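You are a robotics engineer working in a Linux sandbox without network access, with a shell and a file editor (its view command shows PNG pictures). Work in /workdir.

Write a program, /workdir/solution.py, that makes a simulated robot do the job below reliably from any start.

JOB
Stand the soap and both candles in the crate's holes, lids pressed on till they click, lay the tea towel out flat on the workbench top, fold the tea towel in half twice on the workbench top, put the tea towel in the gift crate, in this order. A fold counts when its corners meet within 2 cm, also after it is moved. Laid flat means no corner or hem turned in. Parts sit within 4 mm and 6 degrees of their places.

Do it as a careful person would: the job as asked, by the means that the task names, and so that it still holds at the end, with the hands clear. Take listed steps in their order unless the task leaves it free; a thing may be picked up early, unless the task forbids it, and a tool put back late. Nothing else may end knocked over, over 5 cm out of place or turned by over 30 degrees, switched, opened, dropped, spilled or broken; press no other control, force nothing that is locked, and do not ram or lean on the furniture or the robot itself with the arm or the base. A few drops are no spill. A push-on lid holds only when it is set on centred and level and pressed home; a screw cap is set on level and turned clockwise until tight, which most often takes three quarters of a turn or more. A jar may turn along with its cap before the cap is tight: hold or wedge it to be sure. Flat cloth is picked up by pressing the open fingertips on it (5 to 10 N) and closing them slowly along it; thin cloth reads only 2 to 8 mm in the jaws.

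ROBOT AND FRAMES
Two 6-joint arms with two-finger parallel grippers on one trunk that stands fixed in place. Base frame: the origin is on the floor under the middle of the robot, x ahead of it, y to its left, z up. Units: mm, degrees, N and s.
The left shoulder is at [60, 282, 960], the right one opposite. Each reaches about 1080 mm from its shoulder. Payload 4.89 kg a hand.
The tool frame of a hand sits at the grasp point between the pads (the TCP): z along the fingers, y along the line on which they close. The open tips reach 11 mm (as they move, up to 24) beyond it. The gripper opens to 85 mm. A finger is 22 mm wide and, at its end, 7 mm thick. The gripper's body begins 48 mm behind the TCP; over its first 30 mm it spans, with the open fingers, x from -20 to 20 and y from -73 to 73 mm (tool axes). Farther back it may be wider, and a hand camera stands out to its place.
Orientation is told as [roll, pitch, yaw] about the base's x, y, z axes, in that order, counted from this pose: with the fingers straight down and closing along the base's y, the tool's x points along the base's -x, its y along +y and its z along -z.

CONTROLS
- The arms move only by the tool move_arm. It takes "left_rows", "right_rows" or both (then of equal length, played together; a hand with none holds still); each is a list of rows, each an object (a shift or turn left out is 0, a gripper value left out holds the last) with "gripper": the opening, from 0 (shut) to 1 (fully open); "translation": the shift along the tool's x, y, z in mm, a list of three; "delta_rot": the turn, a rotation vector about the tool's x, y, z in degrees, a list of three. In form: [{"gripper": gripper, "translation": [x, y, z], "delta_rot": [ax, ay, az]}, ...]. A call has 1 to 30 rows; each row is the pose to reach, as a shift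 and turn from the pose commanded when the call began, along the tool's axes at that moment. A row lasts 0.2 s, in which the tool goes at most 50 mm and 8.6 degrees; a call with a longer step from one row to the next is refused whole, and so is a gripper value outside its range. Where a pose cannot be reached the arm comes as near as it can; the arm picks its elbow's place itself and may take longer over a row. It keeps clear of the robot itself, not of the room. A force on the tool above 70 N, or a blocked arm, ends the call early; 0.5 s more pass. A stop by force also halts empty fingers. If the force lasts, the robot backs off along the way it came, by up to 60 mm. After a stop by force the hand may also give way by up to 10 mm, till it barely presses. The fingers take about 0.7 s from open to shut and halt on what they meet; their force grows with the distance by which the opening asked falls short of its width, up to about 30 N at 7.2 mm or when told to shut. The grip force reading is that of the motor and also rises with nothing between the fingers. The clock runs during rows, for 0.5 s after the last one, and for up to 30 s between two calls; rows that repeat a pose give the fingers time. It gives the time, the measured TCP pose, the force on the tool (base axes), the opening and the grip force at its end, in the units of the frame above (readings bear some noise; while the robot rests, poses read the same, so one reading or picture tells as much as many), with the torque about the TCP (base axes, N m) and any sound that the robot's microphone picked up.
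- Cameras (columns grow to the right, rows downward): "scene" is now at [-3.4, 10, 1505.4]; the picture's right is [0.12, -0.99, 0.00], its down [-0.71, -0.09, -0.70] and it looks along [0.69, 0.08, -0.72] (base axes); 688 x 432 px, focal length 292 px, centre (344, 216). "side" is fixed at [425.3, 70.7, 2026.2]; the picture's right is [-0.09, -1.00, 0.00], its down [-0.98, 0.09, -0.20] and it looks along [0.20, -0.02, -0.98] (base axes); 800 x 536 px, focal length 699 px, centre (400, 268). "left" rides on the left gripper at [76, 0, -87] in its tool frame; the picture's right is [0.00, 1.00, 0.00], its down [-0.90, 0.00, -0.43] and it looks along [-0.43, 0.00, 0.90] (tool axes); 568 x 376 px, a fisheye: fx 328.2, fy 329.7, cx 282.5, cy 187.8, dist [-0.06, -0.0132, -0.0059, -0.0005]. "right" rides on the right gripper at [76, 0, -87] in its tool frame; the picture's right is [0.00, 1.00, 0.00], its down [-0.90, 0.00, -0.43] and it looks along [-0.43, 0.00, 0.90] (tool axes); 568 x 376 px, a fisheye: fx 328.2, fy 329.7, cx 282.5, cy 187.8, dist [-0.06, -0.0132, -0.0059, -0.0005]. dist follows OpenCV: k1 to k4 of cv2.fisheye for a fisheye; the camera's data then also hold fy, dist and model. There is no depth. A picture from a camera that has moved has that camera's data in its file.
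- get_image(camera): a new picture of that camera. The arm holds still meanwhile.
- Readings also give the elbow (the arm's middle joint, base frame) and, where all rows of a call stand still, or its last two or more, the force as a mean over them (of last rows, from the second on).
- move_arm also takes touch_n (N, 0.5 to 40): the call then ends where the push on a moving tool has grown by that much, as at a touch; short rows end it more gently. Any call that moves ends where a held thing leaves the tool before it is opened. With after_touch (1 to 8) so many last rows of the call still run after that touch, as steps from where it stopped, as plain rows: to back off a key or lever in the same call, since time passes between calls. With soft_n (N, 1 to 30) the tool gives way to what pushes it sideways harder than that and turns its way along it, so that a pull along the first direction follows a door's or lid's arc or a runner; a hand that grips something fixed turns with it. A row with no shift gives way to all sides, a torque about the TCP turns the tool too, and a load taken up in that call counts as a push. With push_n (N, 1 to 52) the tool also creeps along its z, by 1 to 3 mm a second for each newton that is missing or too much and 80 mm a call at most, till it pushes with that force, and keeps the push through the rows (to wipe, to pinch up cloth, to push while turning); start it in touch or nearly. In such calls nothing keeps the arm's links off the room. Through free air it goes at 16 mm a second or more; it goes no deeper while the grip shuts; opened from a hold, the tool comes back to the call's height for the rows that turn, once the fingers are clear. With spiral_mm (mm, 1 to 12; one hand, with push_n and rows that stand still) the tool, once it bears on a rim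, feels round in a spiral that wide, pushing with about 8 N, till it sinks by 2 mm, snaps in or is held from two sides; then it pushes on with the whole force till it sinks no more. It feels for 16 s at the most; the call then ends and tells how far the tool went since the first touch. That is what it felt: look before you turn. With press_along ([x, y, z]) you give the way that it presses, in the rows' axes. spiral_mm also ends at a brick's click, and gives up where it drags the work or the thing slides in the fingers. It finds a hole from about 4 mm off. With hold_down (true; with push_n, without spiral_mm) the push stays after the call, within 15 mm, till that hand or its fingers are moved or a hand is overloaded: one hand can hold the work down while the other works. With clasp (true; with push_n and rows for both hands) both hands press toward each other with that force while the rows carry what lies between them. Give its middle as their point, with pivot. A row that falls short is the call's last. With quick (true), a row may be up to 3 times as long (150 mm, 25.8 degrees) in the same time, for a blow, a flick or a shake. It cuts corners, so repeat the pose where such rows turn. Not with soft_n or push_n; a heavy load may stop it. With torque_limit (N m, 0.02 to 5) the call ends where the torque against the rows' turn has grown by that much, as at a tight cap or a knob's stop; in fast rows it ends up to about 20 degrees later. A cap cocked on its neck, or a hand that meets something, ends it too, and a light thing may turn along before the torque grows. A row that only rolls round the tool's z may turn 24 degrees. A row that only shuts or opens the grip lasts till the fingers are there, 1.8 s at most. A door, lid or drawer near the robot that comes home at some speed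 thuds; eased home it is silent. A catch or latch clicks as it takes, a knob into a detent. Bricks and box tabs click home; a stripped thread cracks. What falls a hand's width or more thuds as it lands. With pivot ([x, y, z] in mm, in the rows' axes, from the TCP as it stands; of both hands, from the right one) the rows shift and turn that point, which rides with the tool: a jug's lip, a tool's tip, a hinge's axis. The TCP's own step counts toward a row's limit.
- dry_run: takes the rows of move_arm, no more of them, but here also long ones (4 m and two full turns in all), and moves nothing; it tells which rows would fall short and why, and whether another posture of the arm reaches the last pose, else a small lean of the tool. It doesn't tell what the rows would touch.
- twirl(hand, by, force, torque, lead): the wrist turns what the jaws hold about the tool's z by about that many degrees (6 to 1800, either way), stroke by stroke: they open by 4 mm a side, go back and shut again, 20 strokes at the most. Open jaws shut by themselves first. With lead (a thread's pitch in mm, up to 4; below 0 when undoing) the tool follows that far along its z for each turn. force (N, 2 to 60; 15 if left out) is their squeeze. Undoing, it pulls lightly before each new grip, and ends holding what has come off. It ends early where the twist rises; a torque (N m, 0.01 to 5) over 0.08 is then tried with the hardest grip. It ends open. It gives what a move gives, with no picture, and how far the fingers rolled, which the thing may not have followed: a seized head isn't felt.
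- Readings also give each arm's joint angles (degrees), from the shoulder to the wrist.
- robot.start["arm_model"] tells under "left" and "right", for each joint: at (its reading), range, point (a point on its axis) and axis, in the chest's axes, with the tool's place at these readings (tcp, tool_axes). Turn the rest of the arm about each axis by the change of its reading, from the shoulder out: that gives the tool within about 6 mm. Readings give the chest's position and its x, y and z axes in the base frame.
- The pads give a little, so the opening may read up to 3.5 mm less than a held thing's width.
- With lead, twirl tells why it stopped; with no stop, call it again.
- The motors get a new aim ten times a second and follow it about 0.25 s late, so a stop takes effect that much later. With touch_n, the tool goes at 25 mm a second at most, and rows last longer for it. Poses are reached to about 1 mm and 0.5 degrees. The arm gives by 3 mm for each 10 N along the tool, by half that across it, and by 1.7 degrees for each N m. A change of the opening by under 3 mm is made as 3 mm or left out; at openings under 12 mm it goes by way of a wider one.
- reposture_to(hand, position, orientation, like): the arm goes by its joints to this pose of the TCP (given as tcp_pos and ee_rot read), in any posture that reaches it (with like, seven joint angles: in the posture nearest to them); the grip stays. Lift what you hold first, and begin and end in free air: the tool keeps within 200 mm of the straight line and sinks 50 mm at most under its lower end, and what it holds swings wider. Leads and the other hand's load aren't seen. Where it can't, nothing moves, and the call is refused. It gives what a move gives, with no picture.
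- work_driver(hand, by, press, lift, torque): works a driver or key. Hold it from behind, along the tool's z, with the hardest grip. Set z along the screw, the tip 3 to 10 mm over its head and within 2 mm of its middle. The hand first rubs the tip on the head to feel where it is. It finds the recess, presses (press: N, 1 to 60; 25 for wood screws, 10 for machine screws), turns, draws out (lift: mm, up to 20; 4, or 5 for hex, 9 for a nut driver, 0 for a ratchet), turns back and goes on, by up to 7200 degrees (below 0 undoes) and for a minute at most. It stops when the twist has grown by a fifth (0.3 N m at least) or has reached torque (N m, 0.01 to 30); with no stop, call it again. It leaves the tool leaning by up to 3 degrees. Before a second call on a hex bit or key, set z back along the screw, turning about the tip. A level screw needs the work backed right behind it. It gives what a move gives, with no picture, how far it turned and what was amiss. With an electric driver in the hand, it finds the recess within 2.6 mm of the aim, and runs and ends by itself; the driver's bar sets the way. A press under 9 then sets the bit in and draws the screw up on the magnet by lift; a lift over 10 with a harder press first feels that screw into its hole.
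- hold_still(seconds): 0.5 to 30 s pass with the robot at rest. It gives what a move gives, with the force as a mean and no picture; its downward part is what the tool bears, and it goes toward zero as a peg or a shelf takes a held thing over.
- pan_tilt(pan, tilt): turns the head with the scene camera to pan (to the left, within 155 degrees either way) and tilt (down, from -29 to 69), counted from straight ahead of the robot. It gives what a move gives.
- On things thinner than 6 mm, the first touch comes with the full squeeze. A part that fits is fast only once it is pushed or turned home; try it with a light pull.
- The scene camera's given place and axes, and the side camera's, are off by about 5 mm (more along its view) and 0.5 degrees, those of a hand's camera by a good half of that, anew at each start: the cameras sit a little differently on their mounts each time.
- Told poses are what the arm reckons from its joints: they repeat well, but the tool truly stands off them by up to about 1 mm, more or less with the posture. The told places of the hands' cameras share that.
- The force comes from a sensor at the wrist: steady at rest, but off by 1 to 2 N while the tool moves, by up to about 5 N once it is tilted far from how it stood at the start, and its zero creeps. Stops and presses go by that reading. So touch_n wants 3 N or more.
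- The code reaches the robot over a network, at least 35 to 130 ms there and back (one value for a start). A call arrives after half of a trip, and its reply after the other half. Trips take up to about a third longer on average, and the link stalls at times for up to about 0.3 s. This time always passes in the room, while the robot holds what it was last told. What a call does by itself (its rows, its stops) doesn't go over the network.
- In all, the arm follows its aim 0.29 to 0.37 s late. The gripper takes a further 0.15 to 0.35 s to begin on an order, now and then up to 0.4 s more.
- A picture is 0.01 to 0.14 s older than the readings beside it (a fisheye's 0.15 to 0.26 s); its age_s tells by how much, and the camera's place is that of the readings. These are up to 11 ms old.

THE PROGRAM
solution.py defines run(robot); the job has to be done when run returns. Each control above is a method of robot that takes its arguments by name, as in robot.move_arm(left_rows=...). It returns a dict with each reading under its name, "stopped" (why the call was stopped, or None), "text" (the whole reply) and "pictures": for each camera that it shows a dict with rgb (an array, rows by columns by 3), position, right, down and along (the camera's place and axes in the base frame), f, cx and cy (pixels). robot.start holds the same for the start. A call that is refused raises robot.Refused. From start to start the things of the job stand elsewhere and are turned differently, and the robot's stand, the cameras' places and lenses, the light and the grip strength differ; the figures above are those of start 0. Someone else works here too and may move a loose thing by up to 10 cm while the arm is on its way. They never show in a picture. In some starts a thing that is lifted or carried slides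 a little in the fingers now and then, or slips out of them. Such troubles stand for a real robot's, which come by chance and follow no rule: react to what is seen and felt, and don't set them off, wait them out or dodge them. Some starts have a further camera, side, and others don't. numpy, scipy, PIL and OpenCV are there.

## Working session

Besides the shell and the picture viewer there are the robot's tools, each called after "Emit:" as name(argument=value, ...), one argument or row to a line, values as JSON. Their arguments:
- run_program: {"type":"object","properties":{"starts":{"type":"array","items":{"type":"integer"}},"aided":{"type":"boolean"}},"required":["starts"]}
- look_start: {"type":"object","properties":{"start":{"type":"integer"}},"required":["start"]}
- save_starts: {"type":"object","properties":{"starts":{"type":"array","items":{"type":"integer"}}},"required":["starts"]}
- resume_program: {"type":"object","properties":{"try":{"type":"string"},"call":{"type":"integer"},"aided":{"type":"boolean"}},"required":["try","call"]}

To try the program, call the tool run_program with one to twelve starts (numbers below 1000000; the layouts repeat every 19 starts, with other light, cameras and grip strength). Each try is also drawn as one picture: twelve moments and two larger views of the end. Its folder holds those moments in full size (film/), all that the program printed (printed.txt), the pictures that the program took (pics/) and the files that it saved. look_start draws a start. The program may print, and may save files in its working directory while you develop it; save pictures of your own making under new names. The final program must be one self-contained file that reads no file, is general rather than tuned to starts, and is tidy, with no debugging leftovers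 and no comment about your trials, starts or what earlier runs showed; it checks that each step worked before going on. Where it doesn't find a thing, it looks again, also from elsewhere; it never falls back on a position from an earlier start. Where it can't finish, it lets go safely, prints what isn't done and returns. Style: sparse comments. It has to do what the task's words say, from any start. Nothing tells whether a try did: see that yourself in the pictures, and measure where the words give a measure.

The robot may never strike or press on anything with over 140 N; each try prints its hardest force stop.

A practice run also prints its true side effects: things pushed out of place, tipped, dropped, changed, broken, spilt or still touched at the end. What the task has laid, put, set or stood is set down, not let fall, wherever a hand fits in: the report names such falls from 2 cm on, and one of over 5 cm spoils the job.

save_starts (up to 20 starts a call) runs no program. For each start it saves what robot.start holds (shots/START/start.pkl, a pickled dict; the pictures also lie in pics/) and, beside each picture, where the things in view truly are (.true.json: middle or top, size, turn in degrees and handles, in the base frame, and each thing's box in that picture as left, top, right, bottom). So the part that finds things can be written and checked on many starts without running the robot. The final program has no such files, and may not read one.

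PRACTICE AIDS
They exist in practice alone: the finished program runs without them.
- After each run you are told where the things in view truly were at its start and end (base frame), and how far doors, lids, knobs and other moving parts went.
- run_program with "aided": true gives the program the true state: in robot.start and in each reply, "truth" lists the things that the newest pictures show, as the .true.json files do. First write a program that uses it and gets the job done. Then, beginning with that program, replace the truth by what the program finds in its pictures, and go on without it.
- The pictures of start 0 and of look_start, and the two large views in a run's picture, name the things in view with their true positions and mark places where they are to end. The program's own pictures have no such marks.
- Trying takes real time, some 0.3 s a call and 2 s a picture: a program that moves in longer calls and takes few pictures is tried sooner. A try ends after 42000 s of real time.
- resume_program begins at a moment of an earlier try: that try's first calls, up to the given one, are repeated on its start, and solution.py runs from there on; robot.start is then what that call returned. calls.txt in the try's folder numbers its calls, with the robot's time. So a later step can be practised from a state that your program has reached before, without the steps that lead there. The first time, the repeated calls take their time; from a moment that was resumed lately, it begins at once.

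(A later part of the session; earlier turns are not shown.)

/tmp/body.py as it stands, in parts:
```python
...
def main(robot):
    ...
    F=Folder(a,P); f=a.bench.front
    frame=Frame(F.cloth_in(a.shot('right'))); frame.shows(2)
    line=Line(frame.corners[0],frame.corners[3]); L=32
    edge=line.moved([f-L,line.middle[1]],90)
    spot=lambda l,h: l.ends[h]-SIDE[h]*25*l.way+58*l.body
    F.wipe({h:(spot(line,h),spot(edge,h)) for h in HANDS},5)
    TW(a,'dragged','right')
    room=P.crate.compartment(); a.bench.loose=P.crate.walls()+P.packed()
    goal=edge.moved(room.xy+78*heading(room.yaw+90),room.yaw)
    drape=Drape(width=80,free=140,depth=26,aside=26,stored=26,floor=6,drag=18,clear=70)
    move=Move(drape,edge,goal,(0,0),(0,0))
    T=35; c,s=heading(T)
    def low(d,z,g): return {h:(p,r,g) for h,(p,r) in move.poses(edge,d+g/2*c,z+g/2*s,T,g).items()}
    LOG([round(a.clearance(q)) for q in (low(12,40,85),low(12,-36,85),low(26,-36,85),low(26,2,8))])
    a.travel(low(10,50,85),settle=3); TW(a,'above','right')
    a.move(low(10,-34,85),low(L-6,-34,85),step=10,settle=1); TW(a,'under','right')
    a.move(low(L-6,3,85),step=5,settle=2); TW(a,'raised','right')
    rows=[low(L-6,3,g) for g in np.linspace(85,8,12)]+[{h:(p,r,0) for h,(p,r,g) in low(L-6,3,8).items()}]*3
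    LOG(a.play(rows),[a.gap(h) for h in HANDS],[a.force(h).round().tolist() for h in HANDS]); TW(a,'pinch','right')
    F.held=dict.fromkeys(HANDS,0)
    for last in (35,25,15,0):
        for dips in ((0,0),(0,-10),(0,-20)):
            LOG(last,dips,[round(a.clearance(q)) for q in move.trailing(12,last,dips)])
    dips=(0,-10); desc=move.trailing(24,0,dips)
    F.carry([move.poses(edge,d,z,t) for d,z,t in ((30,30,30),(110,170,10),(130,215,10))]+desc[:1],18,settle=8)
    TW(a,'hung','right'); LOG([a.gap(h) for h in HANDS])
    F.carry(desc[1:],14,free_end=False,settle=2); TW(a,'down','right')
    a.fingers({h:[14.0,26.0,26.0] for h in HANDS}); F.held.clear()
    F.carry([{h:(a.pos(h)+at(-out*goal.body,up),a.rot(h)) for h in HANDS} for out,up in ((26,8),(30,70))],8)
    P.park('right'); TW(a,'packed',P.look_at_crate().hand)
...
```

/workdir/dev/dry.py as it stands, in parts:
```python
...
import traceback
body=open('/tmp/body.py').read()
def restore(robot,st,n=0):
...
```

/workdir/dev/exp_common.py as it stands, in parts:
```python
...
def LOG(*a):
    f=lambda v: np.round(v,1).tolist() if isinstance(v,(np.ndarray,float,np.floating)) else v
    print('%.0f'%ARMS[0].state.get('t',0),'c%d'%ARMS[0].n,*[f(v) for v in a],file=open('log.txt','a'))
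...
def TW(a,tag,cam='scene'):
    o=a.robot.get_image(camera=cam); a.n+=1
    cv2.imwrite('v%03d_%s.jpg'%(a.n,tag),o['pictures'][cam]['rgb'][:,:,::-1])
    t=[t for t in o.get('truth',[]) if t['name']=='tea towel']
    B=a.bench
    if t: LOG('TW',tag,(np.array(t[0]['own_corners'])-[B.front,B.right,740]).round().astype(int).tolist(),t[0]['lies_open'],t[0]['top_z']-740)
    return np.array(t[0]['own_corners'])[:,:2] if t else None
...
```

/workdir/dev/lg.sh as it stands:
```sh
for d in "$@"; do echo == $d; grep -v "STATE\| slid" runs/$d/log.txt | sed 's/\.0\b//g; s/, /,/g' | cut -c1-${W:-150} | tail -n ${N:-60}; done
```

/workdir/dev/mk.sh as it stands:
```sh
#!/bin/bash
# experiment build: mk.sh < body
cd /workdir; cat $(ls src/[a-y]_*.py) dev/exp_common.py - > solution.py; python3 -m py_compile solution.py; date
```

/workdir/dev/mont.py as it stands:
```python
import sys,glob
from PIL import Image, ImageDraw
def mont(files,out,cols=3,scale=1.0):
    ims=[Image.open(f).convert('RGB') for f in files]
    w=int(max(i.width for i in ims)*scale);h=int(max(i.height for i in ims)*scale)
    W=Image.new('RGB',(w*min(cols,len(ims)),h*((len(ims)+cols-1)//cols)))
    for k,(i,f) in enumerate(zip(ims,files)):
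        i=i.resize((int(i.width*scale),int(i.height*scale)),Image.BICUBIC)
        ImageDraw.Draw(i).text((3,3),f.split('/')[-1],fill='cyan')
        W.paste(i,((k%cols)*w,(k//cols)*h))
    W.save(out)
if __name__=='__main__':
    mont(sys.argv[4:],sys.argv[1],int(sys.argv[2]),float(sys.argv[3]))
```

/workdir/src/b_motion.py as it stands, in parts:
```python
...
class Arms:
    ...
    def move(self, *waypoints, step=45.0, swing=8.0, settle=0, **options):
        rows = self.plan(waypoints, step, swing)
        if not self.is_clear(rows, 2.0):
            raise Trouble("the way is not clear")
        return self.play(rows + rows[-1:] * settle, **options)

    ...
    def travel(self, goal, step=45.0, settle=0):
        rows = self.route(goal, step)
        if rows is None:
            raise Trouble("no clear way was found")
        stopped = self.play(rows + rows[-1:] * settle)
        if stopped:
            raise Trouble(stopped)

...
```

```bash
cd /workdir; d=$(ls runs | tail -1); W=200 bash dev/lg.sh $d; cd dev; python3 mont.py ../viz/m.png 4 0.8 $(ls ../runs/$d/v*.jpg | tail -8)
```

```text
== 040_start14
516 c230 frame [71.8,203.4] [168.1,242.4,165.6,244.1] skew 13.6 stray 4.2 blunt 5.7
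528 c234 wiped [[1.4,0.6,3.4],[0.9,0.5,4.2]] [[2,-1,5],[1,-0,6]]
529 c236 TW dragged [[122,219,1],[130,224,1],[133,214,2],[132,217,4]] 0.3 20
529 c236 [81,29,21,65]
533 c238 TW above [[122,219,1],[130,224,1],[133,214,2],[132,217,4]] 0.3 20
536 c240 TW under [[106,231,1],[114,237,2],[115,227,2],[103,225,6]] 0.2 27
539 c242 TW raised [[106,231,1],[113,237,1],[115,227,2],[103,225,6]] 0.2 27
543 c243 None [6,10.3] [[-2,2,11],[-11,-0,-1]]
543 c244 TW pinch [[99,226,1],[104,232,2],[104,222,4],[88,219,6]] 0.2 35
543 c244 35 (0,0) [-1000,-1000,54,34,-14,-21]
543 c244 35 (0,-10) [-1000,-1000,55,34,-14,-21]
543 c244 35 (0,-20) [-1000,7,54,34,-15,-21]
543 c244 25 (0,0) [-1000,-1000,49,46,2,-16]
543 c244 25 (0,-10) [-1000,-1000,50,46,2,-16]
543 c244 25 (0,-20) [-1000,7,49,46,1,-17]
543 c244 15 (0,0) [-1000,-1000,-1000,58,16,-2]
543 c244 15 (0,-10) [-1000,-1000,44,58,16,-2]
543 c244 15 (0,-20) [-1000,7,44,58,16,-4]
543 c244 0 (0,0) [-1000,-1000,-1000,72,39,17]
543 c244 0 (0,-10) [-1000,-1000,37,76,39,17]
543 c244 0 (0,-20) [-1000,7,37,76,39,17]
556 c247 TW hung [[339,703,105],[347,708,104],[353,702,106],[356,705,127]] 0.1 251
556 c247 [5.5,8.1]
561 c249 TW down [[280,701,7],[283,707,9],[285,699,10],[269,699,12]] 0.2 60
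577 c255 TW packed [[282,702,7],[286,709,9],[289,702,10],[265,697,12]] 0.2 48
```

View /workdir/viz/m.png

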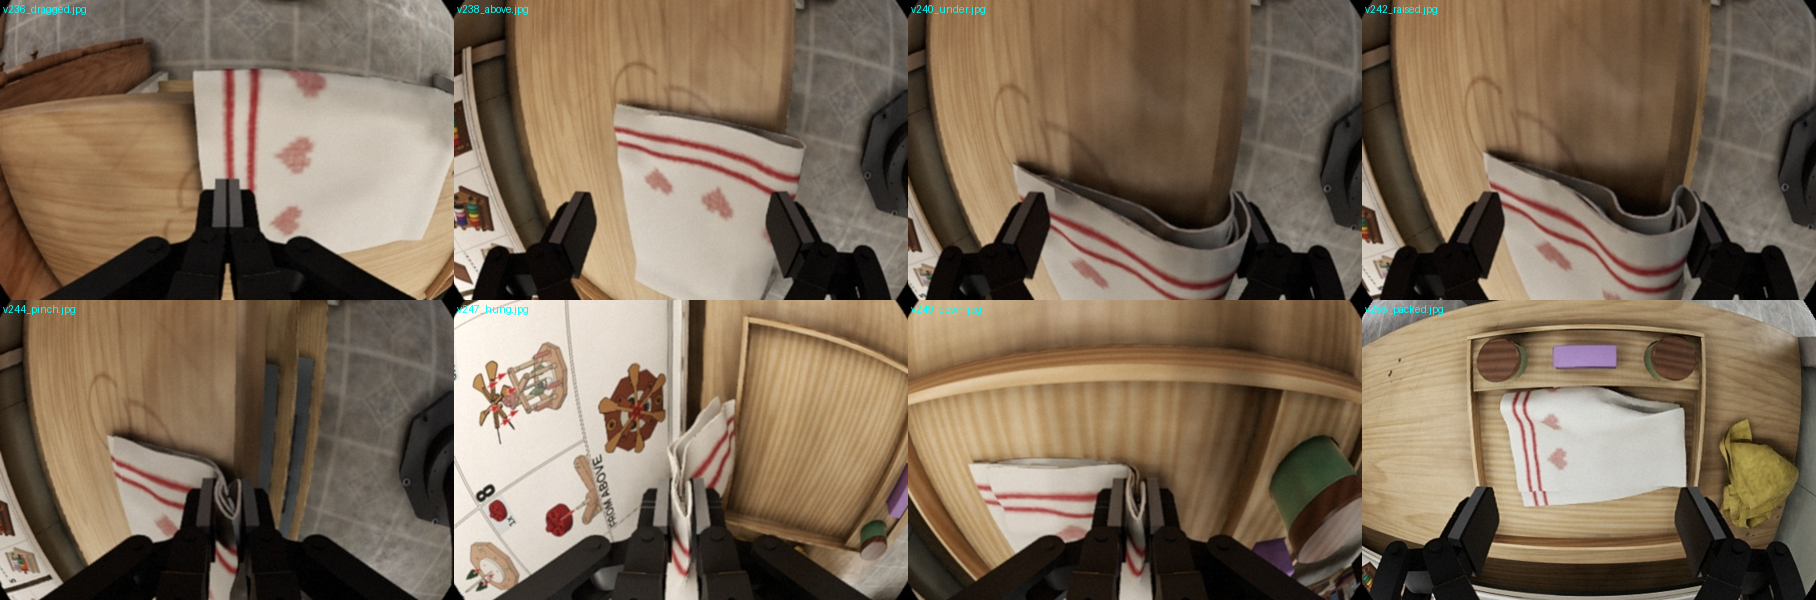

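```bash
cd /workdir; python3 - <<'EOF'
s=open('/tmp/body.py').read()
s=s.replace("a.travel(low(10,50,85),settle=3)","a.travel(low(-14,40,85),settle=3)")
s=s.replace("a.move(low(10,-34,85),low(L-6,-34,85),step=10,settle=1); TW","LOG(a.move(low(-14,-32,85),low(L-7,-32,85),step=5,settle=1,touch_n=8)); TW")
s=s.replace("low(L-6,3,","low(L-7,3,")
i=s.index("    for last in (35"); j=s.index("    dips=(0,-10)")
s=s[:i]+s[j:]
s=s.replace("room.xy+78*","room.xy+70*").replace("drag=18","drag=14")
open('/tmp/body.py','w').write(s)
EOF
bash dev/mk.sh < /tmp/body.py
```

```text
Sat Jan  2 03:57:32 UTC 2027
```

Emit:
resume_program(
  try="038_start14",
  call=229,
  aided=true,
)

```text
start 14: the program ran to its end; ended at 584 s after 26 calls; force stops 0; side effects: none; picture: runs/041_start14/film.png
truly, at the start (base frame, mm): green potted candle middle [626.0, 171.0, 770.0], turned 86.0 degrees; green potted candle middle [638.0, 354.0, 770.0], turned 86.0 degrees; purple soap bar middle [659.0, 261.0, 770.0], turned 94.0 degrees; wooden candle lid middle [724.0, 186.0, 756.0], turned 86.0 degrees; wooden candle lid middle [734.0, 326.0, 756.0], turned 86.0 degrees; tea towel middle [684.0, -299.0, 765.0], its own corners [[678.0, -331.0, 741.0], [769.0, -223.0, 741.0], [653.0, -237.0, 763.0], [548.0, -383.0, 741.0]], 18% lying open; workbench top top [648.0, 160.0, 740.0], turned -90.0 degrees; gift crate top [679.0, 259.0, 746.0], turned 86.0 degrees; ribbon rack leaflet middle [851.0, -60.0, 991.0], turned -90.0 degrees; gift crate middle [644.0, 262.0, 756.0], turned 86.0 degrees; candle pyramid leaflet middle [851.0, 380.0, 991.0], turned -90.0 degrees
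truly, at the end (base frame, mm): green potted candle middle [509.0, 266.0, 770.0], turned 90.0 degrees; green potted candle middle [507.0, 461.0, 770.0], turned 105.0 degrees; purple soap bar middle [508.0, 362.0, 770.0], turned 90.0 degrees; wooden candle lid middle [509.0, 266.0, 797.0], turned 90.0 degrees; wooden candle lid middle [507.0, 461.0, 797.0], turned 89.0 degrees; tea towel middle [653.0, 375.0, 750.0], its own corners [[725.0, 267.0, 747.0], [733.0, 271.0, 748.0], [743.0, 264.0, 748.0], [743.0, 265.0, 750.0]], 27% lying open; workbench top top [648.0, 160.0, 740.0], turned -90.0 degrees; gift crate top [653.0, 364.0, 746.0], turned 90.0 degrees; gift crate middle [618.0, 364.0, 756.0], turned 90.0 degrees; candle pyramid leaflet middle [851.0, 380.0, 991.0], turned -90.0 degrees; yellow baby t-shirt middle [678.0, 650.0, 763.0], its own corners (two of the hem, then the upper outer ends) [[734.0, 601.0, 775.0], [582.0, 600.0, 742.0], [664.0, 746.0, 741.0], [753.0, 618.0, 767.0]], the middle of its top edge [745.0, 605.0, 742.0], 25% lying open
```

```bash
cd /workdir; d=$(ls runs | tail -1); W=200 bash dev/lg.sh $d; cd dev; python3 mont.py ../viz/m.png 3 0.8 $(ls ../runs/$d/v*.jpg | tail -6)
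```

```text
== 041_start14
516 c230 frame [71.8,203.5] [168.1,242.4,165.6,244.1] skew 13.6 stray 4.2 blunt 5.7
528 c234 wiped [[1.6,0.7,3.4],[1.2,0.6,4.2]] [[1,-1,5],[2,0,6]]
529 c236 TW dragged [[121,219,1],[130,224,1],[132,213,2],[132,216,4]] 0.3 21
529 c236 [81,29,21,65]
533 c238 TW above [[121,219,1],[130,224,1],[132,213,2],[132,216,4]] 0.3 21
539 c239 None
539 c240 TW under [[121,219,1],[130,224,1],[132,213,2],[132,216,4]] 0.3 21
542 c242 TW raised [[121,219,1],[130,224,1],[132,213,2],[132,216,4]] 0.2 37
550 c243 None [4.8,7.1] [[-0,1,6],[2,0,2]]
550 c244 TW pinch [[119,220,1],[127,226,1],[130,216,2],[129,218,4]] 0.2 38
563 c247 TW hung [[338,699,87],[363,698,86],[365,688,87],[369,689,95]] 0.1 243
563 c247 [3.9,4.4]
569 c249 TW down [[303,695,7],[311,697,8],[321,689,8],[320,690,10]] 0.2 54
584 c255 TW packed [[305,695,7],[313,699,8],[323,692,8],[323,693,10]] 0.3 26
```

View /workdir/viz/m.png

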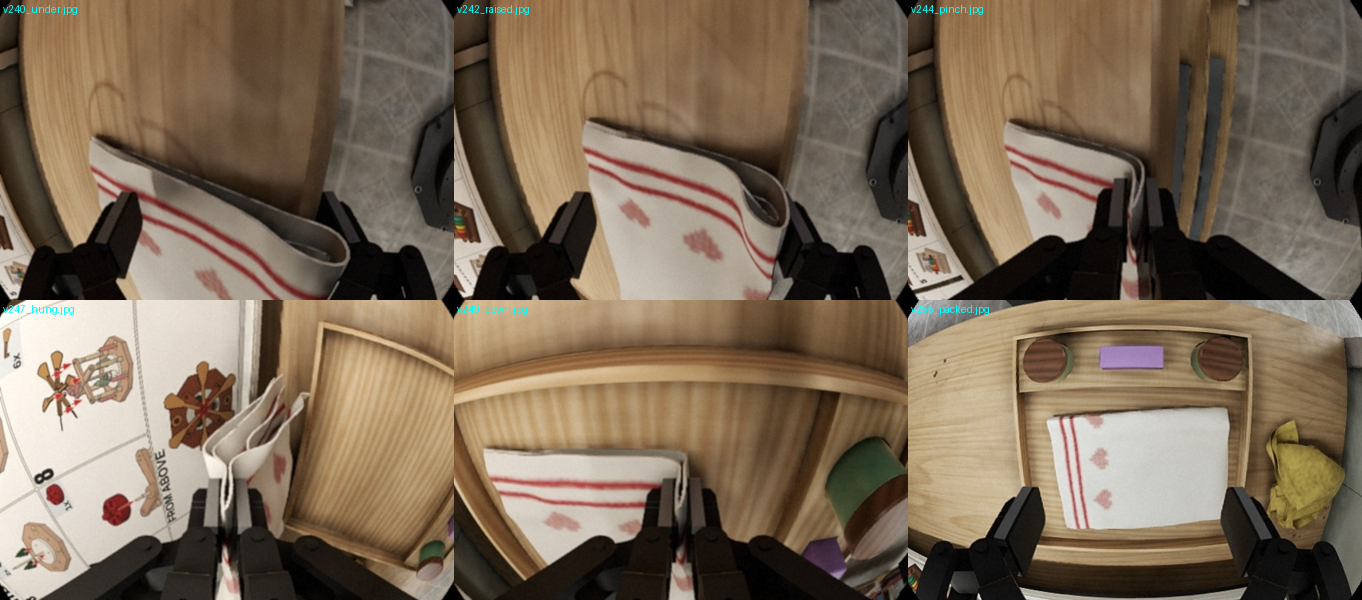

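```bash
cd /workdir; for s in 10 13 15 16 17 18; do echo == $s; python3 - <<EOF
L=[l.strip().replace('.0','').replace(', ',',') for l in open('runs/032_start$s/log.txt')]
for i,l in enumerate(L):
    if ' pinched {' in l and 'hung' in L[i+1] and int(L[i+1].split()[-1])>245 and abs(eval(l.split('} ')[1])[0][0])<10 and eval(l.split('} ')[1])[0][2]<8:
        for k in (-6,-5,-4,1,3,4,5): print(L[i+k][:125])
        print()
EOF
done 2>&1 | tail -n 75
```

```text
== 10
783 c340 TW survey [[334,598,2],[337,122,4],[12,120,1],[10,588,1]] 1 5
783 c340 frame [11.3,117.4] [327.7,479.9,327.7,474.7] skew 7.1 stray 2.6 blunt 3.8
793 c342 line 1 (180,0) (10,0) (36,35,(20,0))
822 c355 TW hung [[342,184,22],[338,158,27],[17,166,26],[26,164,21]] 0.1 256
830 c358 TW down [[347,234,1],[339,216,5],[14,216,3],[21,226,1]] 0.5 26
845 c364 TW survey [[347,234,1],[339,216,5],[14,216,3],[21,226,1]] 0.5 17
845 c364 frame [14.9,212.5] [335.4,240.4,328.4,241] skew 6.5 stray 7.1 blunt 8

== 13
3065 c1269 TW survey [[14,111,1],[12,578,1],[334,585,1],[331,115,17]] 1 17
3065 c1269 frame [12.5,107.3] [328.3,480.6,327.7,473.5] skew 3.1 stray 3 blunt 4.9
3076 c1271 line 1 (180,0) (10,-10) (36,35,(20,-10))
3113 c1284 TW hung [[21,210,24],[27,212,21],[339,212,20],[322,179,32]] 0.1 256
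3120 c1286 TW down [[15,256,3],[17,259,1],[341,259,6],[332,260,21]] 0.5 25
3134 c1292 TW survey [[15,256,3],[17,259,1],[341,259,6],[331,260,21]] 0.5 21
3134 c1292 frame [15.4,250.8] [329.6,240.8,330.3,241.5] skew 2.3 stray 3.1 blunt 4.2

== 15
1532 c649 TW survey [[12,588,2],[14,118,1],[336,118,2],[328,588,13]] 1 13
1532 c649 frame [14.3,112.5] [327.5,480,325.7,478.4] skew 2.2 stray 3 blunt 4.5
1539 c651 line 0 (180,0) (10,0) (36,35,(20,0))
1576 c664 TW hung [[20,174,19],[20,170,25],[340,168,25],[320,202,27]] 0.1 254
1585 c667 TW down [[16,218,1],[14,218,3],[340,216,3],[336,220,1]] 0.5 24
1599 c673 TW survey [[16,218,1],[14,218,2],[340,216,3],[336,220,1]] 0.5 9
1599 c673 frame [13,211.5] [332,241.2,330.7,240] skew 0.1 stray 2.5 blunt 4.2

== 16
648 c288 TW survey [[15,563,1],[12,88,1],[339,90,1],[339,565,3]] 1 5
648 c288 frame [9.4,86.5] [330.1,480.9,328,480.3] skew 1.7 stray 3.3 blunt 4.4
656 c290 line 180 (0,180) (-10,10) (36,25,(-10,20))
687 c303 TW hung [[24,177,24],[18,162,32],[340,157,30],[337,193,21]] 0.1 257
696 c306 TW down [[18,218,3],[18,215,7],[342,221,1],[337,248,1]] 0.5 27
708 c312 TW survey [[17,219,3],[18,215,7],[342,221,1],[337,248,1]] 0.5 21
708 c312 frame [13.2,212.6] [332.1,235.2,330.9,242.1] skew 0.7 stray 3.8 blunt 5.6

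== 17
1171 c517 TW survey [[344,105,1],[334,571,19],[18,573,1],[22,107,1]] 1 19
1171 c517 frame [19.3,100.4] [326.3,477.6,329.3,477.1] skew 0.3 stray 4.8 blunt 7.4
1176 c519 line -179 (0,180) (-10,10) (36,35,(-10,20))
1211 c532 TW hung [[342,198,28],[324,245,27],[28,209,20],[30,207,31]] 0.1 256
1219 c535 TW down [[340,256,1],[320,272,1],[30,324,1],[22,263,1]] 0.5 25
1230 c541 TW survey [[340,256,1],[320,272,1],[30,323,1],[22,263,1]] 0.5 18
1230 c541 frame [21.3,260.8] [322.3,241.1,331.9,236.1] skew 14.3 stray 4.9 blunt 7.2

== 18
728 c321 TW survey [[12,88,2],[15,556,1],[339,562,1],[337,90,10]] 1 10
728 c321 frame [10.2,82.8] [325.6,479.7,325.9,478.4] skew 10.8 stray 4.2 blunt 4
735 c323 line -180 (0,180) (-10,10) (24,35,(-10,20))
772 c336 TW hung [[16,188,25],[36,210,22],[345,224,21],[331,192,23]] 0.1 256
780 c339 TW down [[14,258,4],[22,272,1],[345,262,5],[340,260,13]] 0.5 23
792 c345 TW survey [[14,258,4],[22,272,1],[345,262,5],[340,260,12]] 0.5 23
792 c345 frame [12.6,252.4] [334.6,238,327.7,242.8] skew 0.5 stray 6.7 blunt 9.9
```

```bash
cd /workdir/dev; R=../runs; python3 mont.py ../viz/m.png 4 0.85 $R/032_start17/v517_* $R/032_start17/v532_* $R/032_start17/v541_* $R/032_start17/v563_* $R/032_start13/v1269_* $R/032_start13/v1292_* $R/032_start16/v288_* $R/032_start16/v312_*;  cd ..; N=75 W=130 bash dev/lg.sh 032_start17 | head -50 | grep "TW\|pinched\|span"
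```

```text
867 c383 span 533.2 True [[1,-4,1],[1,5,0]] [2.9,2.9]
879 c389 TW laid [[284,61,57],[310,508,19],[302,622,57],[132,204,1]] 0.4 80
901 c401 pinched right 42 0 0 2.5
910 c404 span 440.8 True [[1,-3,0],[0,4,-0]] [2.9,2.5]
915 c407 span 441 True [[0,-3,1],[1,4,-0]] [2.9,2.5]
923 c411 TW before [[364,130,61],[374,572,188],[348,566,320],[342,99,310]] 0.2 337
930 c414 TW midlay [[298,131,1],[184,574,21],[82,569,41],[72,98,37]] 0.6 65
945 c421 TW survey [[226,137,1],[118,582,21],[-4,521,-166],[0,101,-78]] 0.6 21
967 c430 TW survey [[340,131,1],[286,584,21],[-26,570,-2],[18,102,1]] 1 21
985 c439 TW survey [[418,396,1],[142,752,18],[-20,635,-36],[148,217,1]] 0.9 50
996 c443 pinched right 42 0 0 2.5
1006 c448 TW hang [[126,363,326],[232,385,51],[178,334,132],[170,308,562]] 0.2 588
1021 c452 TW trail [[96,115,206],[242,288,23],[166,112,16],[168,116,444]] 0.2 469
1038 c458 pinched left 42 0 0 5.8
1051 c461 span 496 True [[1,-5,1],[0,5,-0]] [2.5,2.5]
1056 c464 span 498.8 True [[1,-5,0],[0,6,-0]] [2.5,2.5]
1066 c469 TW laid [[120,229,7],[342,581,14],[156,528,4],[300,94,44]] 0.4 78
1090 c479 pinched left 42 0 0 2.5
1099 c482 span 446 True [[0,-3,1],[0,4,-0]] [2.5,2.5]
1105 c485 span 445.9 True [[0,-3,1],[0,3,0]] [2.5,2.5]
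1112 c489 TW before [[346,96,58],[374,561,65],[346,570,310],[346,96,310]] 0.1 336
1119 c492 TW midlay [[294,96,1],[294,556,22],[78,570,36],[76,96,34]] 0.7 65
1134 c499 TW survey [[234,98,1],[226,560,22],[-10,562,-78],[-2,110,-74]] 0.8 22
1154 c508 TW survey [[336,97,1],[326,563,22],[12,568,2],[14,104,1]] 1 22
1171 c517 TW survey [[344,105,1],[334,571,19],[18,573,1],[22,107,1]] 1 19
1195 c526 TW pinch [[336,106,1],[322,573,20],[4,553,2],[16,128,1]] 1 20
1201 c529 TW pinch [[346,123,1],[334,551,20],[16,553,2],[24,126,1]] 0.9 20
```

View /workdir/viz/m.png

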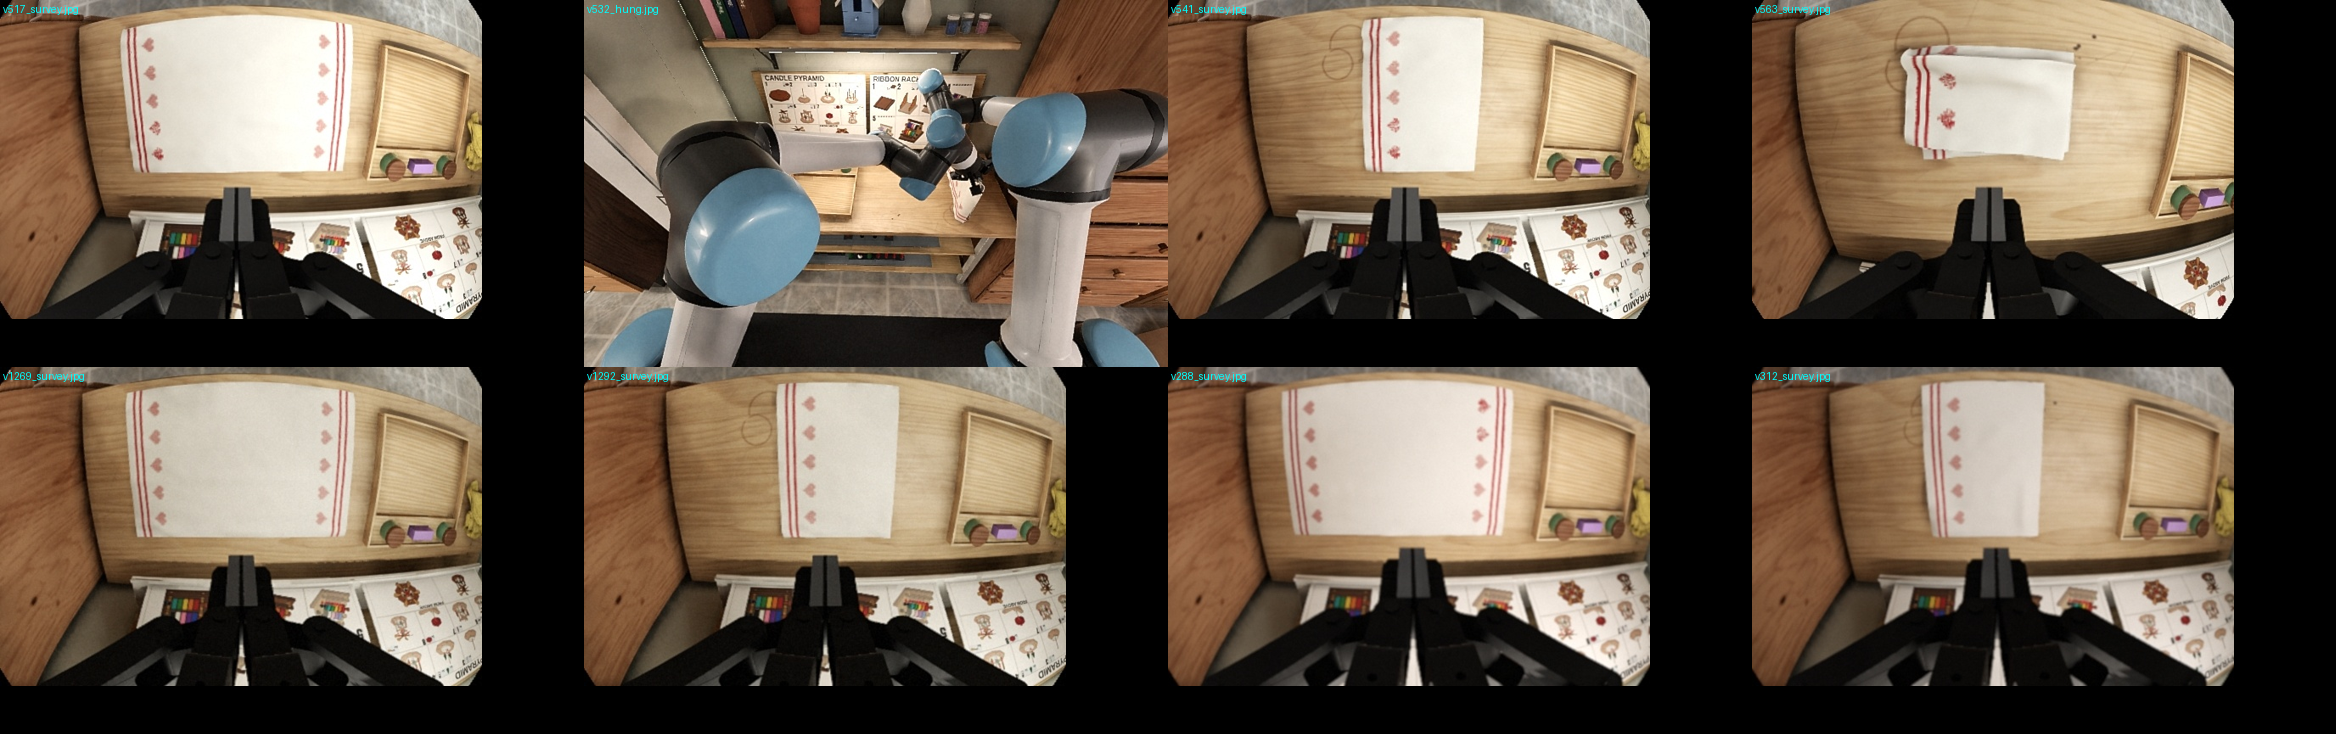

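```bash
cd /workdir; python3 - <<'EOF'
import glob,re
for d in sorted(glob.glob('runs/03[12]_*')):
    for l in open(d+'/log.txt'):
        m=re.match(r'(\d+) c(\d+) TW survey (\[\[.*\]\]) (\S+) (\S+)',l)
        if m and float(m[4])>=0.8:
            c=eval(m[3]); z=max(q[2] for q in c)
            if z>=12 and float(m[5])<=z+3 and int(m[1])<900: print(d[5:],m[1],m[2],m[3].replace(' ',''),m[4]); break
EOF
```

```text
031_start10 657 264 [[-3,568,-49],[-51,158,-3],[250,120,15],[234,588,11]] 0.8
031_start5 679 297 [[38,524,1],[16,46,1],[326,36,18],[362,484,1]] 1.0
031_start6 611 263 [[-24,110,-47],[-16,572,-85],[226,602,2],[254,134,15]] 0.8
031_start7 789 343 [[70,102,5],[55,562,27],[325,576,12],[338,102,1]] 0.9
```

```bash
cd /workdir; grep "TW\|pinched\|TROUBLE\|wiped" runs/032_start17/log.txt | sed 's/\.0\b//g; s/, /,/g' | cut -c1-105 | head -42; echo; grep "TW\|pinched\|TROUBLE" runs/032_start18/log.txt | sed 's/\.0\b//g; s/, /,/g' | cut -c1-105 | head -30
```

```text
201 c103 TW survey [[230,67,1],[356,140,1],[212,156,32],[112,40,1]] 0.2 74
217 c107 pinched right 42 0 40 5.8
232 c113 TW hang [[114,264,364],[220,246,77],[126,342,136],[192,310,583]] 0.1 596
245 c117 TW trail [[184,32,151],[240,306,3],[42,244,1],[194,120,359]] 0.2 373
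264 c123 pinched left 42 0 0 7.2
291 c133 TW before [[320,172,108],[370,566,316],[322,485,160],[352,83,342]] 0.2 346
298 c136 TW midlay [[222,164,1],[98,569,24],[160,474,1],[98,80,58]] 0.4 69
308 c140 TW laid [[114,205,13],[320,594,36],[158,526,5],[316,116,69]] 0.4 77
328 c150 pinched left 42 0 0 2.5
349 c160 TW before [[330,71,77],[374,533,62],[342,554,307],[352,107,339]] 0.1 341
356 c163 TW midlay [[256,66,1],[294,525,19],[72,554,35],[100,108,52]] 0.7 64
365 c167 TW laid [[126,107,1],[118,578,2],[292,581,45],[318,143,63]] 0.7 74
384 c177 pinched left 55 0 0 3.2
404 c187 TW before [[306,285,137],[366,532,219],[364,484,65],[352,130,335]] 0.2 338
410 c190 TW midlay [[140,277,1],[142,525,3],[296,484,1],[98,130,50]] 0.4 66
410 c190 TROUBLE the hands are not on a long edge
410 c191 TW trouble [[140,277,1],[142,525,3],[296,484,1],[98,130,50]] 0.4 66
426 c200 TW survey [[148,299,1],[234,526,1],[322,464,1],[258,186,1]] 0.4 50
442 c204 pinched right 42 0 0 6.5
454 c209 TW hang [[190,369,146],[166,305,549],[144,273,352],[214,349,82]] 0.1 584
467 c213 TW trail [[192,294,13],[166,113,359],[152,67,168],[238,304,1]] 0.2 394
482 c219 pinched left 42 0 0 7.6
506 c229 TW before [[370,567,301],[346,112,292],[362,97,94],[312,538,156]] 0.1 337
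512 c232 TW midlay [[98,567,15],[80,113,15],[268,101,3],[212,532,1]] 0.5 64
522 c236 TW laid [[324,591,24],[288,150,27],[90,125,1],[166,580,15]] 0.6 74
542 c246 pinched right 42 0 10 2.5
567 c256 TW laid [[328,621,26],[132,245,14],[292,64,45],[182,496,17]] 0.4 77
567 c256 TROUBLE the towel's corners were not seen
567 c257 TW trouble [[328,621,26],[132,245,14],[292,64,45],[182,496,17]] 0.4 77
583 c266 TW survey [[350,609,1],[134,245,14],[266,88,2],[182,498,16]] 0.4 36
597 c270 pinched right 55 0 0 2.5
611 c276 TW hang [[236,299,312],[186,388,66],[148,350,137],[204,312,582]] 0.1 583
625 c280 TW trail [[248,100,169],[188,337,1],[142,187,1],[202,130,438]] 0.2 440
646 c288 pinched left 42 0 0 5
672 c298 TW laid [[108,205,7],[300,603,66],[164,472,2],[322,48,32]] 0.4 72
692 c308 pinched right 42 0 0 2.5
714 c318 TW before [[336,96,312],[338,560,329],[346,581,83],[374,118,56]] 0.1 338
720 c321 TW midlay [[68,95,43],[80,560,55],[280,579,1],[296,115,14]] 0.7 67
730 c325 TW laid [[290,132,47],[300,586,65],[88,619,2],[64,178,1]] 0.7 73
748 c335 pinched left 55 0 0 2.2
773 c345 TW before [[328,100,316],[392,442,78],[354,603,218],[348,306,149]] 0.2 338
780 c348 TW midlay [[66,100,47],[314,451,18],[164,617,5],[178,306,3]] 0.5 67

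195 c103 TW survey [[282,74,1],[393,168,1],[254,154,37],[149,34,1]] 0.2 65
212 c109 pinched right 55 60 40 8
219 c111 TROUBLE the towel slipped out
219 c112 TW trouble [[282,74,1],[394,166,1],[247,150,45],[148,44,7]] 0.2 60
230 c118 TW survey [[282,74,1],[394,166,1],[247,150,45],[148,44,7]] 0.2 60
241 c122 pinched right 55 0 40 7.2
255 c128 TW hang [[211,302,505],[113,306,253],[148,296,576],[140,294,591]] 0.1 621
269 c132 TW trail [[211,120,135],[103,272,1],[146,108,203],[141,102,219]] 0.2 251
295 c142 pinched right 42 0 0 6.8
306 c147 TW hang [[185,284,226],[155,328,495],[220,278,384],[214,266,188]] 0.1 607
320 c151 TW trail [[188,256,9],[157,138,176],[220,84,67],[226,280,1]] 0.2 289
343 c161 pinched right 42 0 0 0
359 c168 pinched right 42 0 0 6.4
374 c174 TW hang [[175,334,576],[165,282,119],[141,336,133],[169,298,570]] 0.1 589
387 c178 TW trail [[176,144,398],[134,218,1],[104,272,1],[173,108,391]] 0.2 411
402 c184 pinched left 42 0 0 2.8
427 c194 TW before [[335,110,332],[366,530,178],[328,544,221],[339,82,312]] 0.2 337
434 c197 TW midlay [[80,108,58],[180,528,1],[104,546,4],[77,84,32]] 0.3 62
443 c201 TW laid [[299,142,68],[181,564,2],[224,584,1],[294,120,41]] 0.3 72
467 c211 pinched right 42 0 10 6
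472 c213 TROUBLE the towel slipped out
472 c214 TW trouble [[283,404,1],[135,588,202],[218,650,261],[248,400,1]] 0.2 362
494 c224 TW survey [[271,398,1],[207,528,19],[250,632,20],[236,404,2]] 0.2 61
503 c228 pinched right 55 0 0 9.2
515 c233 TW hang [[176,296,122],[184,376,255],[154,288,467],[112,300,268]] 0.1 590
529 c237 TW trail [[168,306,1],[193,198,3],[154,94,214],[98,98,18]] 0.2 336
554 c247 pinched right 42 0 0 2.4
569 c253 TW hang [[178,306,575],[179,418,130],[234,300,49],[174,312,299]] 0.1 585
582 c257 TW trail [[179,114,399],[173,308,14],[229,360,12],[189,122,125]] 0.2 410
598 c263 pinched left 55 0 0 4
```

```bash
cd /workdir; python3 - <<'EOF'
import glob,re
import numpy as np
for d in sorted(glob.glob('runs/032_*')):
    L=open(d+'/log.txt').read().split('\n')
    out=[]
    for i,l in enumerate(L):
        m=re.match(r'(\d+) c(\d+) TW midlay (\[\[.*\]\]) (\S+) (\S+)',l)
        if m:
            o=L[i+1].split('open')[-1].strip()
            out.append('%s:%s%s'%(m[2],m[4],o.replace(' ','')))
    print(d[9:],' '.join(out))
EOF
```

```text
start10 143:0.7(37375,0.98) 190:0.8None 263:0.5(39231,0.81) 315:0.7(39014,0.98)
start11 150:0.5(38733,0.74) 177:0.5(36827,0.74) 204:0.4None 252:0.3(40675,0.11) 279:0.6(33940,0.95) 345:0.8(38627,0.98) 466:0.4(35767,0.37) 493:0.6(39793,0.94)
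start12 314:0.6None 400:0.4None 489:0.6(36304,0.99) 571:0.7None 656:0.2None 725:0.7None 755:0.4None 863:0.8None 999:0.3None 1028:0.5None 1055:0.4None 1118:0.5(34943,0.79) 1147:0.4(40163,0.6) 1174:0.4None 1221:0.5None 1248:0.5None 1322:0.7None 1550:0.7(39016,1.0) 1615:0.8(37190,1.0) 2014:0.5None 2041:0.6(34046,0.98)
start13 199:0.4(30529,0.29) 285:0.6None 312:0.5None 339:0.4(37736,0.35) 386:0.3(33123,0.01) 413:0.4(29427,0.68) 499:0.5(36863,0.76) 526:0.3(31132,0.3) 595:0.5(33635,0.8) 705:0.7None 732:0.4(34986,0.59) 794:0.5None 821:0.4None 885:0.3(35553,0.14) 912:0.7(38432,0.99) 968:0.8None 998:0.5(35561,0.52) 1027:0.5(35549,0.6) 1072:0.5(36459,0.59) 1162:0.6(35668,0.97) 1244:0.7(38630,0.98)
start14 161:0.7(35732,0.97)
start15 136:0.4(40242,0.27) 261:0.4None 329:0.8None 356:0.5None 445:0.7None 550:0.3(38898,0.09) 615:0.6(36853,0.99)
start16 171:0.8None 254:0.7(39024,0.99)
start17 136:0.4(36557,0.25) 163:0.7None 190:0.4None 232:0.5None 321:0.7None 348:0.5(35652,0.52) 414:0.6(35679,0.98) 492:0.7(36275,1.0)
start18 197:0.3(36065,0.11) 296:0.7(34872,0.99)
start7 229:0.8(34003,0.96)
start8 156:0.5(37761,0.88) 205:0.8(35951,0.99)
start9 361:0.5(37445,0.71) 390:0.3(35873,0.37) 483:0.7(31468,0.97) 530:0.8(38606,0.98) 653:0.7(35158,1.0) 691:0.8(37851,0.99) 738:0.7(39173,0.99)
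```

```bash
cd /workdir; cat src/c_camera.py | sed -n 1,110p
```

```text
# ---------------------------------------------------------------- pictures

class Shot:
    """A picture with its camera, and what of the robot stands in its way."""

    def __init__(self, data, poses=None, gaps=None, hand=None, mount=None):
        self.rgb = np.ascontiguousarray(data["rgb"][..., :3])
        self.origin = np.array(data["position"], float)
        self.axes = np.column_stack([unit(data[k]) for k in ("right", "down", "along")])
        self.focal = np.array([data["f"], data.get("fy", data["f"])], float)
        self.centre = np.array([data["cx"], data["cy"]], float)
        self.lens = np.array(data["dist"], float) if data.get("model") == "fisheye" else None
        self.poses, self.gaps, self.hand = poses or {}, gaps or {}, hand
        self.told = self.origin, self.axes
        self._clear = self._layers = None
        if mount is not None:
            self.remount(mount)

    def remount(self, mount):
        """Corrects the camera's place by a shift (mm) and a turn (degrees) in its own axes."""
        origin, axes = self.told
        self.origin = origin + axes @ mount[:3]
        self.axes = axes @ Rotation.from_rotvec(mount[3:], degrees=True).as_matrix()

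    def bent(self, angle):
        a2 = angle ** 2
        return 1 + a2 * (self.lens[0] + a2 * (self.lens[1] + a2 * (self.lens[2] + a2 * self.lens[3])))

    def pixels(self, points):
        d = (np.asarray(points, float) - self.origin) @ self.axes
        if self.lens is None:
            scale = 1 / np.maximum(d[..., 2], 1e-3)
        else:
            off = np.hypot(d[..., 0], d[..., 1]) + 1e-9
            angle = np.arctan2(off, d[..., 2])
            held = np.minimum(angle, 1.25)
            scale = (held * self.bent(held) + angle - held) / off
        return self.centre + self.focal * d[..., :2] * scale[..., None]

    def rays(self, pixels):
        q = (np.asarray(pixels, float) - self.centre) / self.focal
        if self.lens is None:
            d = np.concatenate([q, np.ones_like(q[..., :1])], -1)
        else:
            off = np.linalg.norm(q, axis=-1, keepdims=True) + 1e-9
            angle = off
            for _ in range(8):
                angle = np.minimum(off / self.bent(angle), 1.3)
            d = np.concatenate([q / off * np.sin(angle), np.cos(angle)], -1)
        return d / np.linalg.norm(d, axis=-1, keepdims=True) @ self.axes.T

    def on_level(self, pixels, z):
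        d = self.rays(pixels)
        return self.origin + d * ((z - self.origin[2]) / np.minimum(d[..., 2:], -1e-6))

    def layers(self):
        """Brightness, and how far each pixel leans from the wood's colour to that of each kind of part."""
        if self._layers is None:
            r, g, b = np.moveaxis(np.log(cv2.GaussianBlur(self.rgb.astype(np.float32), (0, 0), 0.7) + 8), -1, 0)
            wood = self.clear() & (g > np.median(g)) & (g - b > np.percentile(g - b, 50))
            red, yellow = (v - np.median(v[wood]) for v in (r - g, g - b))
            off_wood = red - yellow * np.where(yellow > 0, 0.85, 0.55)
            lit = g > np.median(g[wood]) - 2.0
            self._layers = {"light": (r + g) / 2,
                            "candle": np.clip(-off_wood / 0.17, 0, 1) * (lit & (yellow < 0.3)),
                            "soap": np.clip(-yellow / 0.5, 0, 1) * lit,
                            "lid": np.clip(off_wood / 0.12, 0, 1) * (lit & ~grown(yellow < -0.33, 3))}
        return self._layers

    def hide(self, points):
        outline = cv2.convexHull(np.clip(self.pixels(points), -4000, 4000).astype(np.int32))
        self._clear = self.clear() & (cv2.fillConvexPoly(np.zeros(self.rgb.shape[:2], np.uint8), outline, 1) == 0)

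    def clear(self):
        """Mask of the pixels that the robot does not hide."""
        if self._clear is not None:
            return self._clear
        h, w = self.rgb.shape[:2]
        hidden = np.zeros((h, w), np.uint8)
        for hand, (p, r) in self.poses.items():
            if hand == self.hand:
                continue
            balls = np.column_stack(arm_posture(hand, p, r)[:2])
            reach = self.gaps[hand] / 2 + 5
            tips = [[*(p + s * reach * r[:, 1] + t * r[:, 2]), 14] for s in (-1, 1) for t in (-35, -20, -5, 10)]
            for *c, radius in np.vstack([balls, tips]):
                away = c - self.origin
                if away @ self.axes[:, 2] < 0.2 * np.linalg.norm(away):
                    continue
                u = unit(np.cross(away, [0.6, 0.0, 0.8]))
                t = np.linspace(0, 2 * np.pi, 16)[:, None]
                ring = c + 1.12 * radius * (np.cos(t) * u + np.sin(t) * np.cross(unit(away), u))
                cv2.fillConvexPoly(hidden, np.clip(self.pixels(ring), -4000, 4000).astype(np.int32), 1)
        if self.hand:
            p, r = self.poses[self.hand]
            gap = self.gaps[self.hand]
            grid = np.dstack(np.meshgrid(np.arange(w), np.arange(h)))
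            d, o = self.rays(grid) @ r, (self.origin - p) @ r
            for x in (13.0, 0.0, -13.0):
                t = (x - o[0]) / np.minimum(d[..., 0], -1e-6)
                y, back = abs(o[1] + t * d[..., 1]), tip_reach(gap) + 4 - (o[2] + t * d[..., 2])
                outer = gap / 2 + 12 + np.clip(back - 28, 0, 22) * 0.9
                hidden[(back > 0) & (y < outer) & ((y > gap / 2 - 3.5) | (back > 62))] = 1
            hidden[d @ r.T @ self.axes[:, 2] < 0.52] = 1
        self._clear = hidden == 0
        return self._clear


class TopView:
    """A picture redrawn from straight above on the level z; rows run along x, columns along y."""
```

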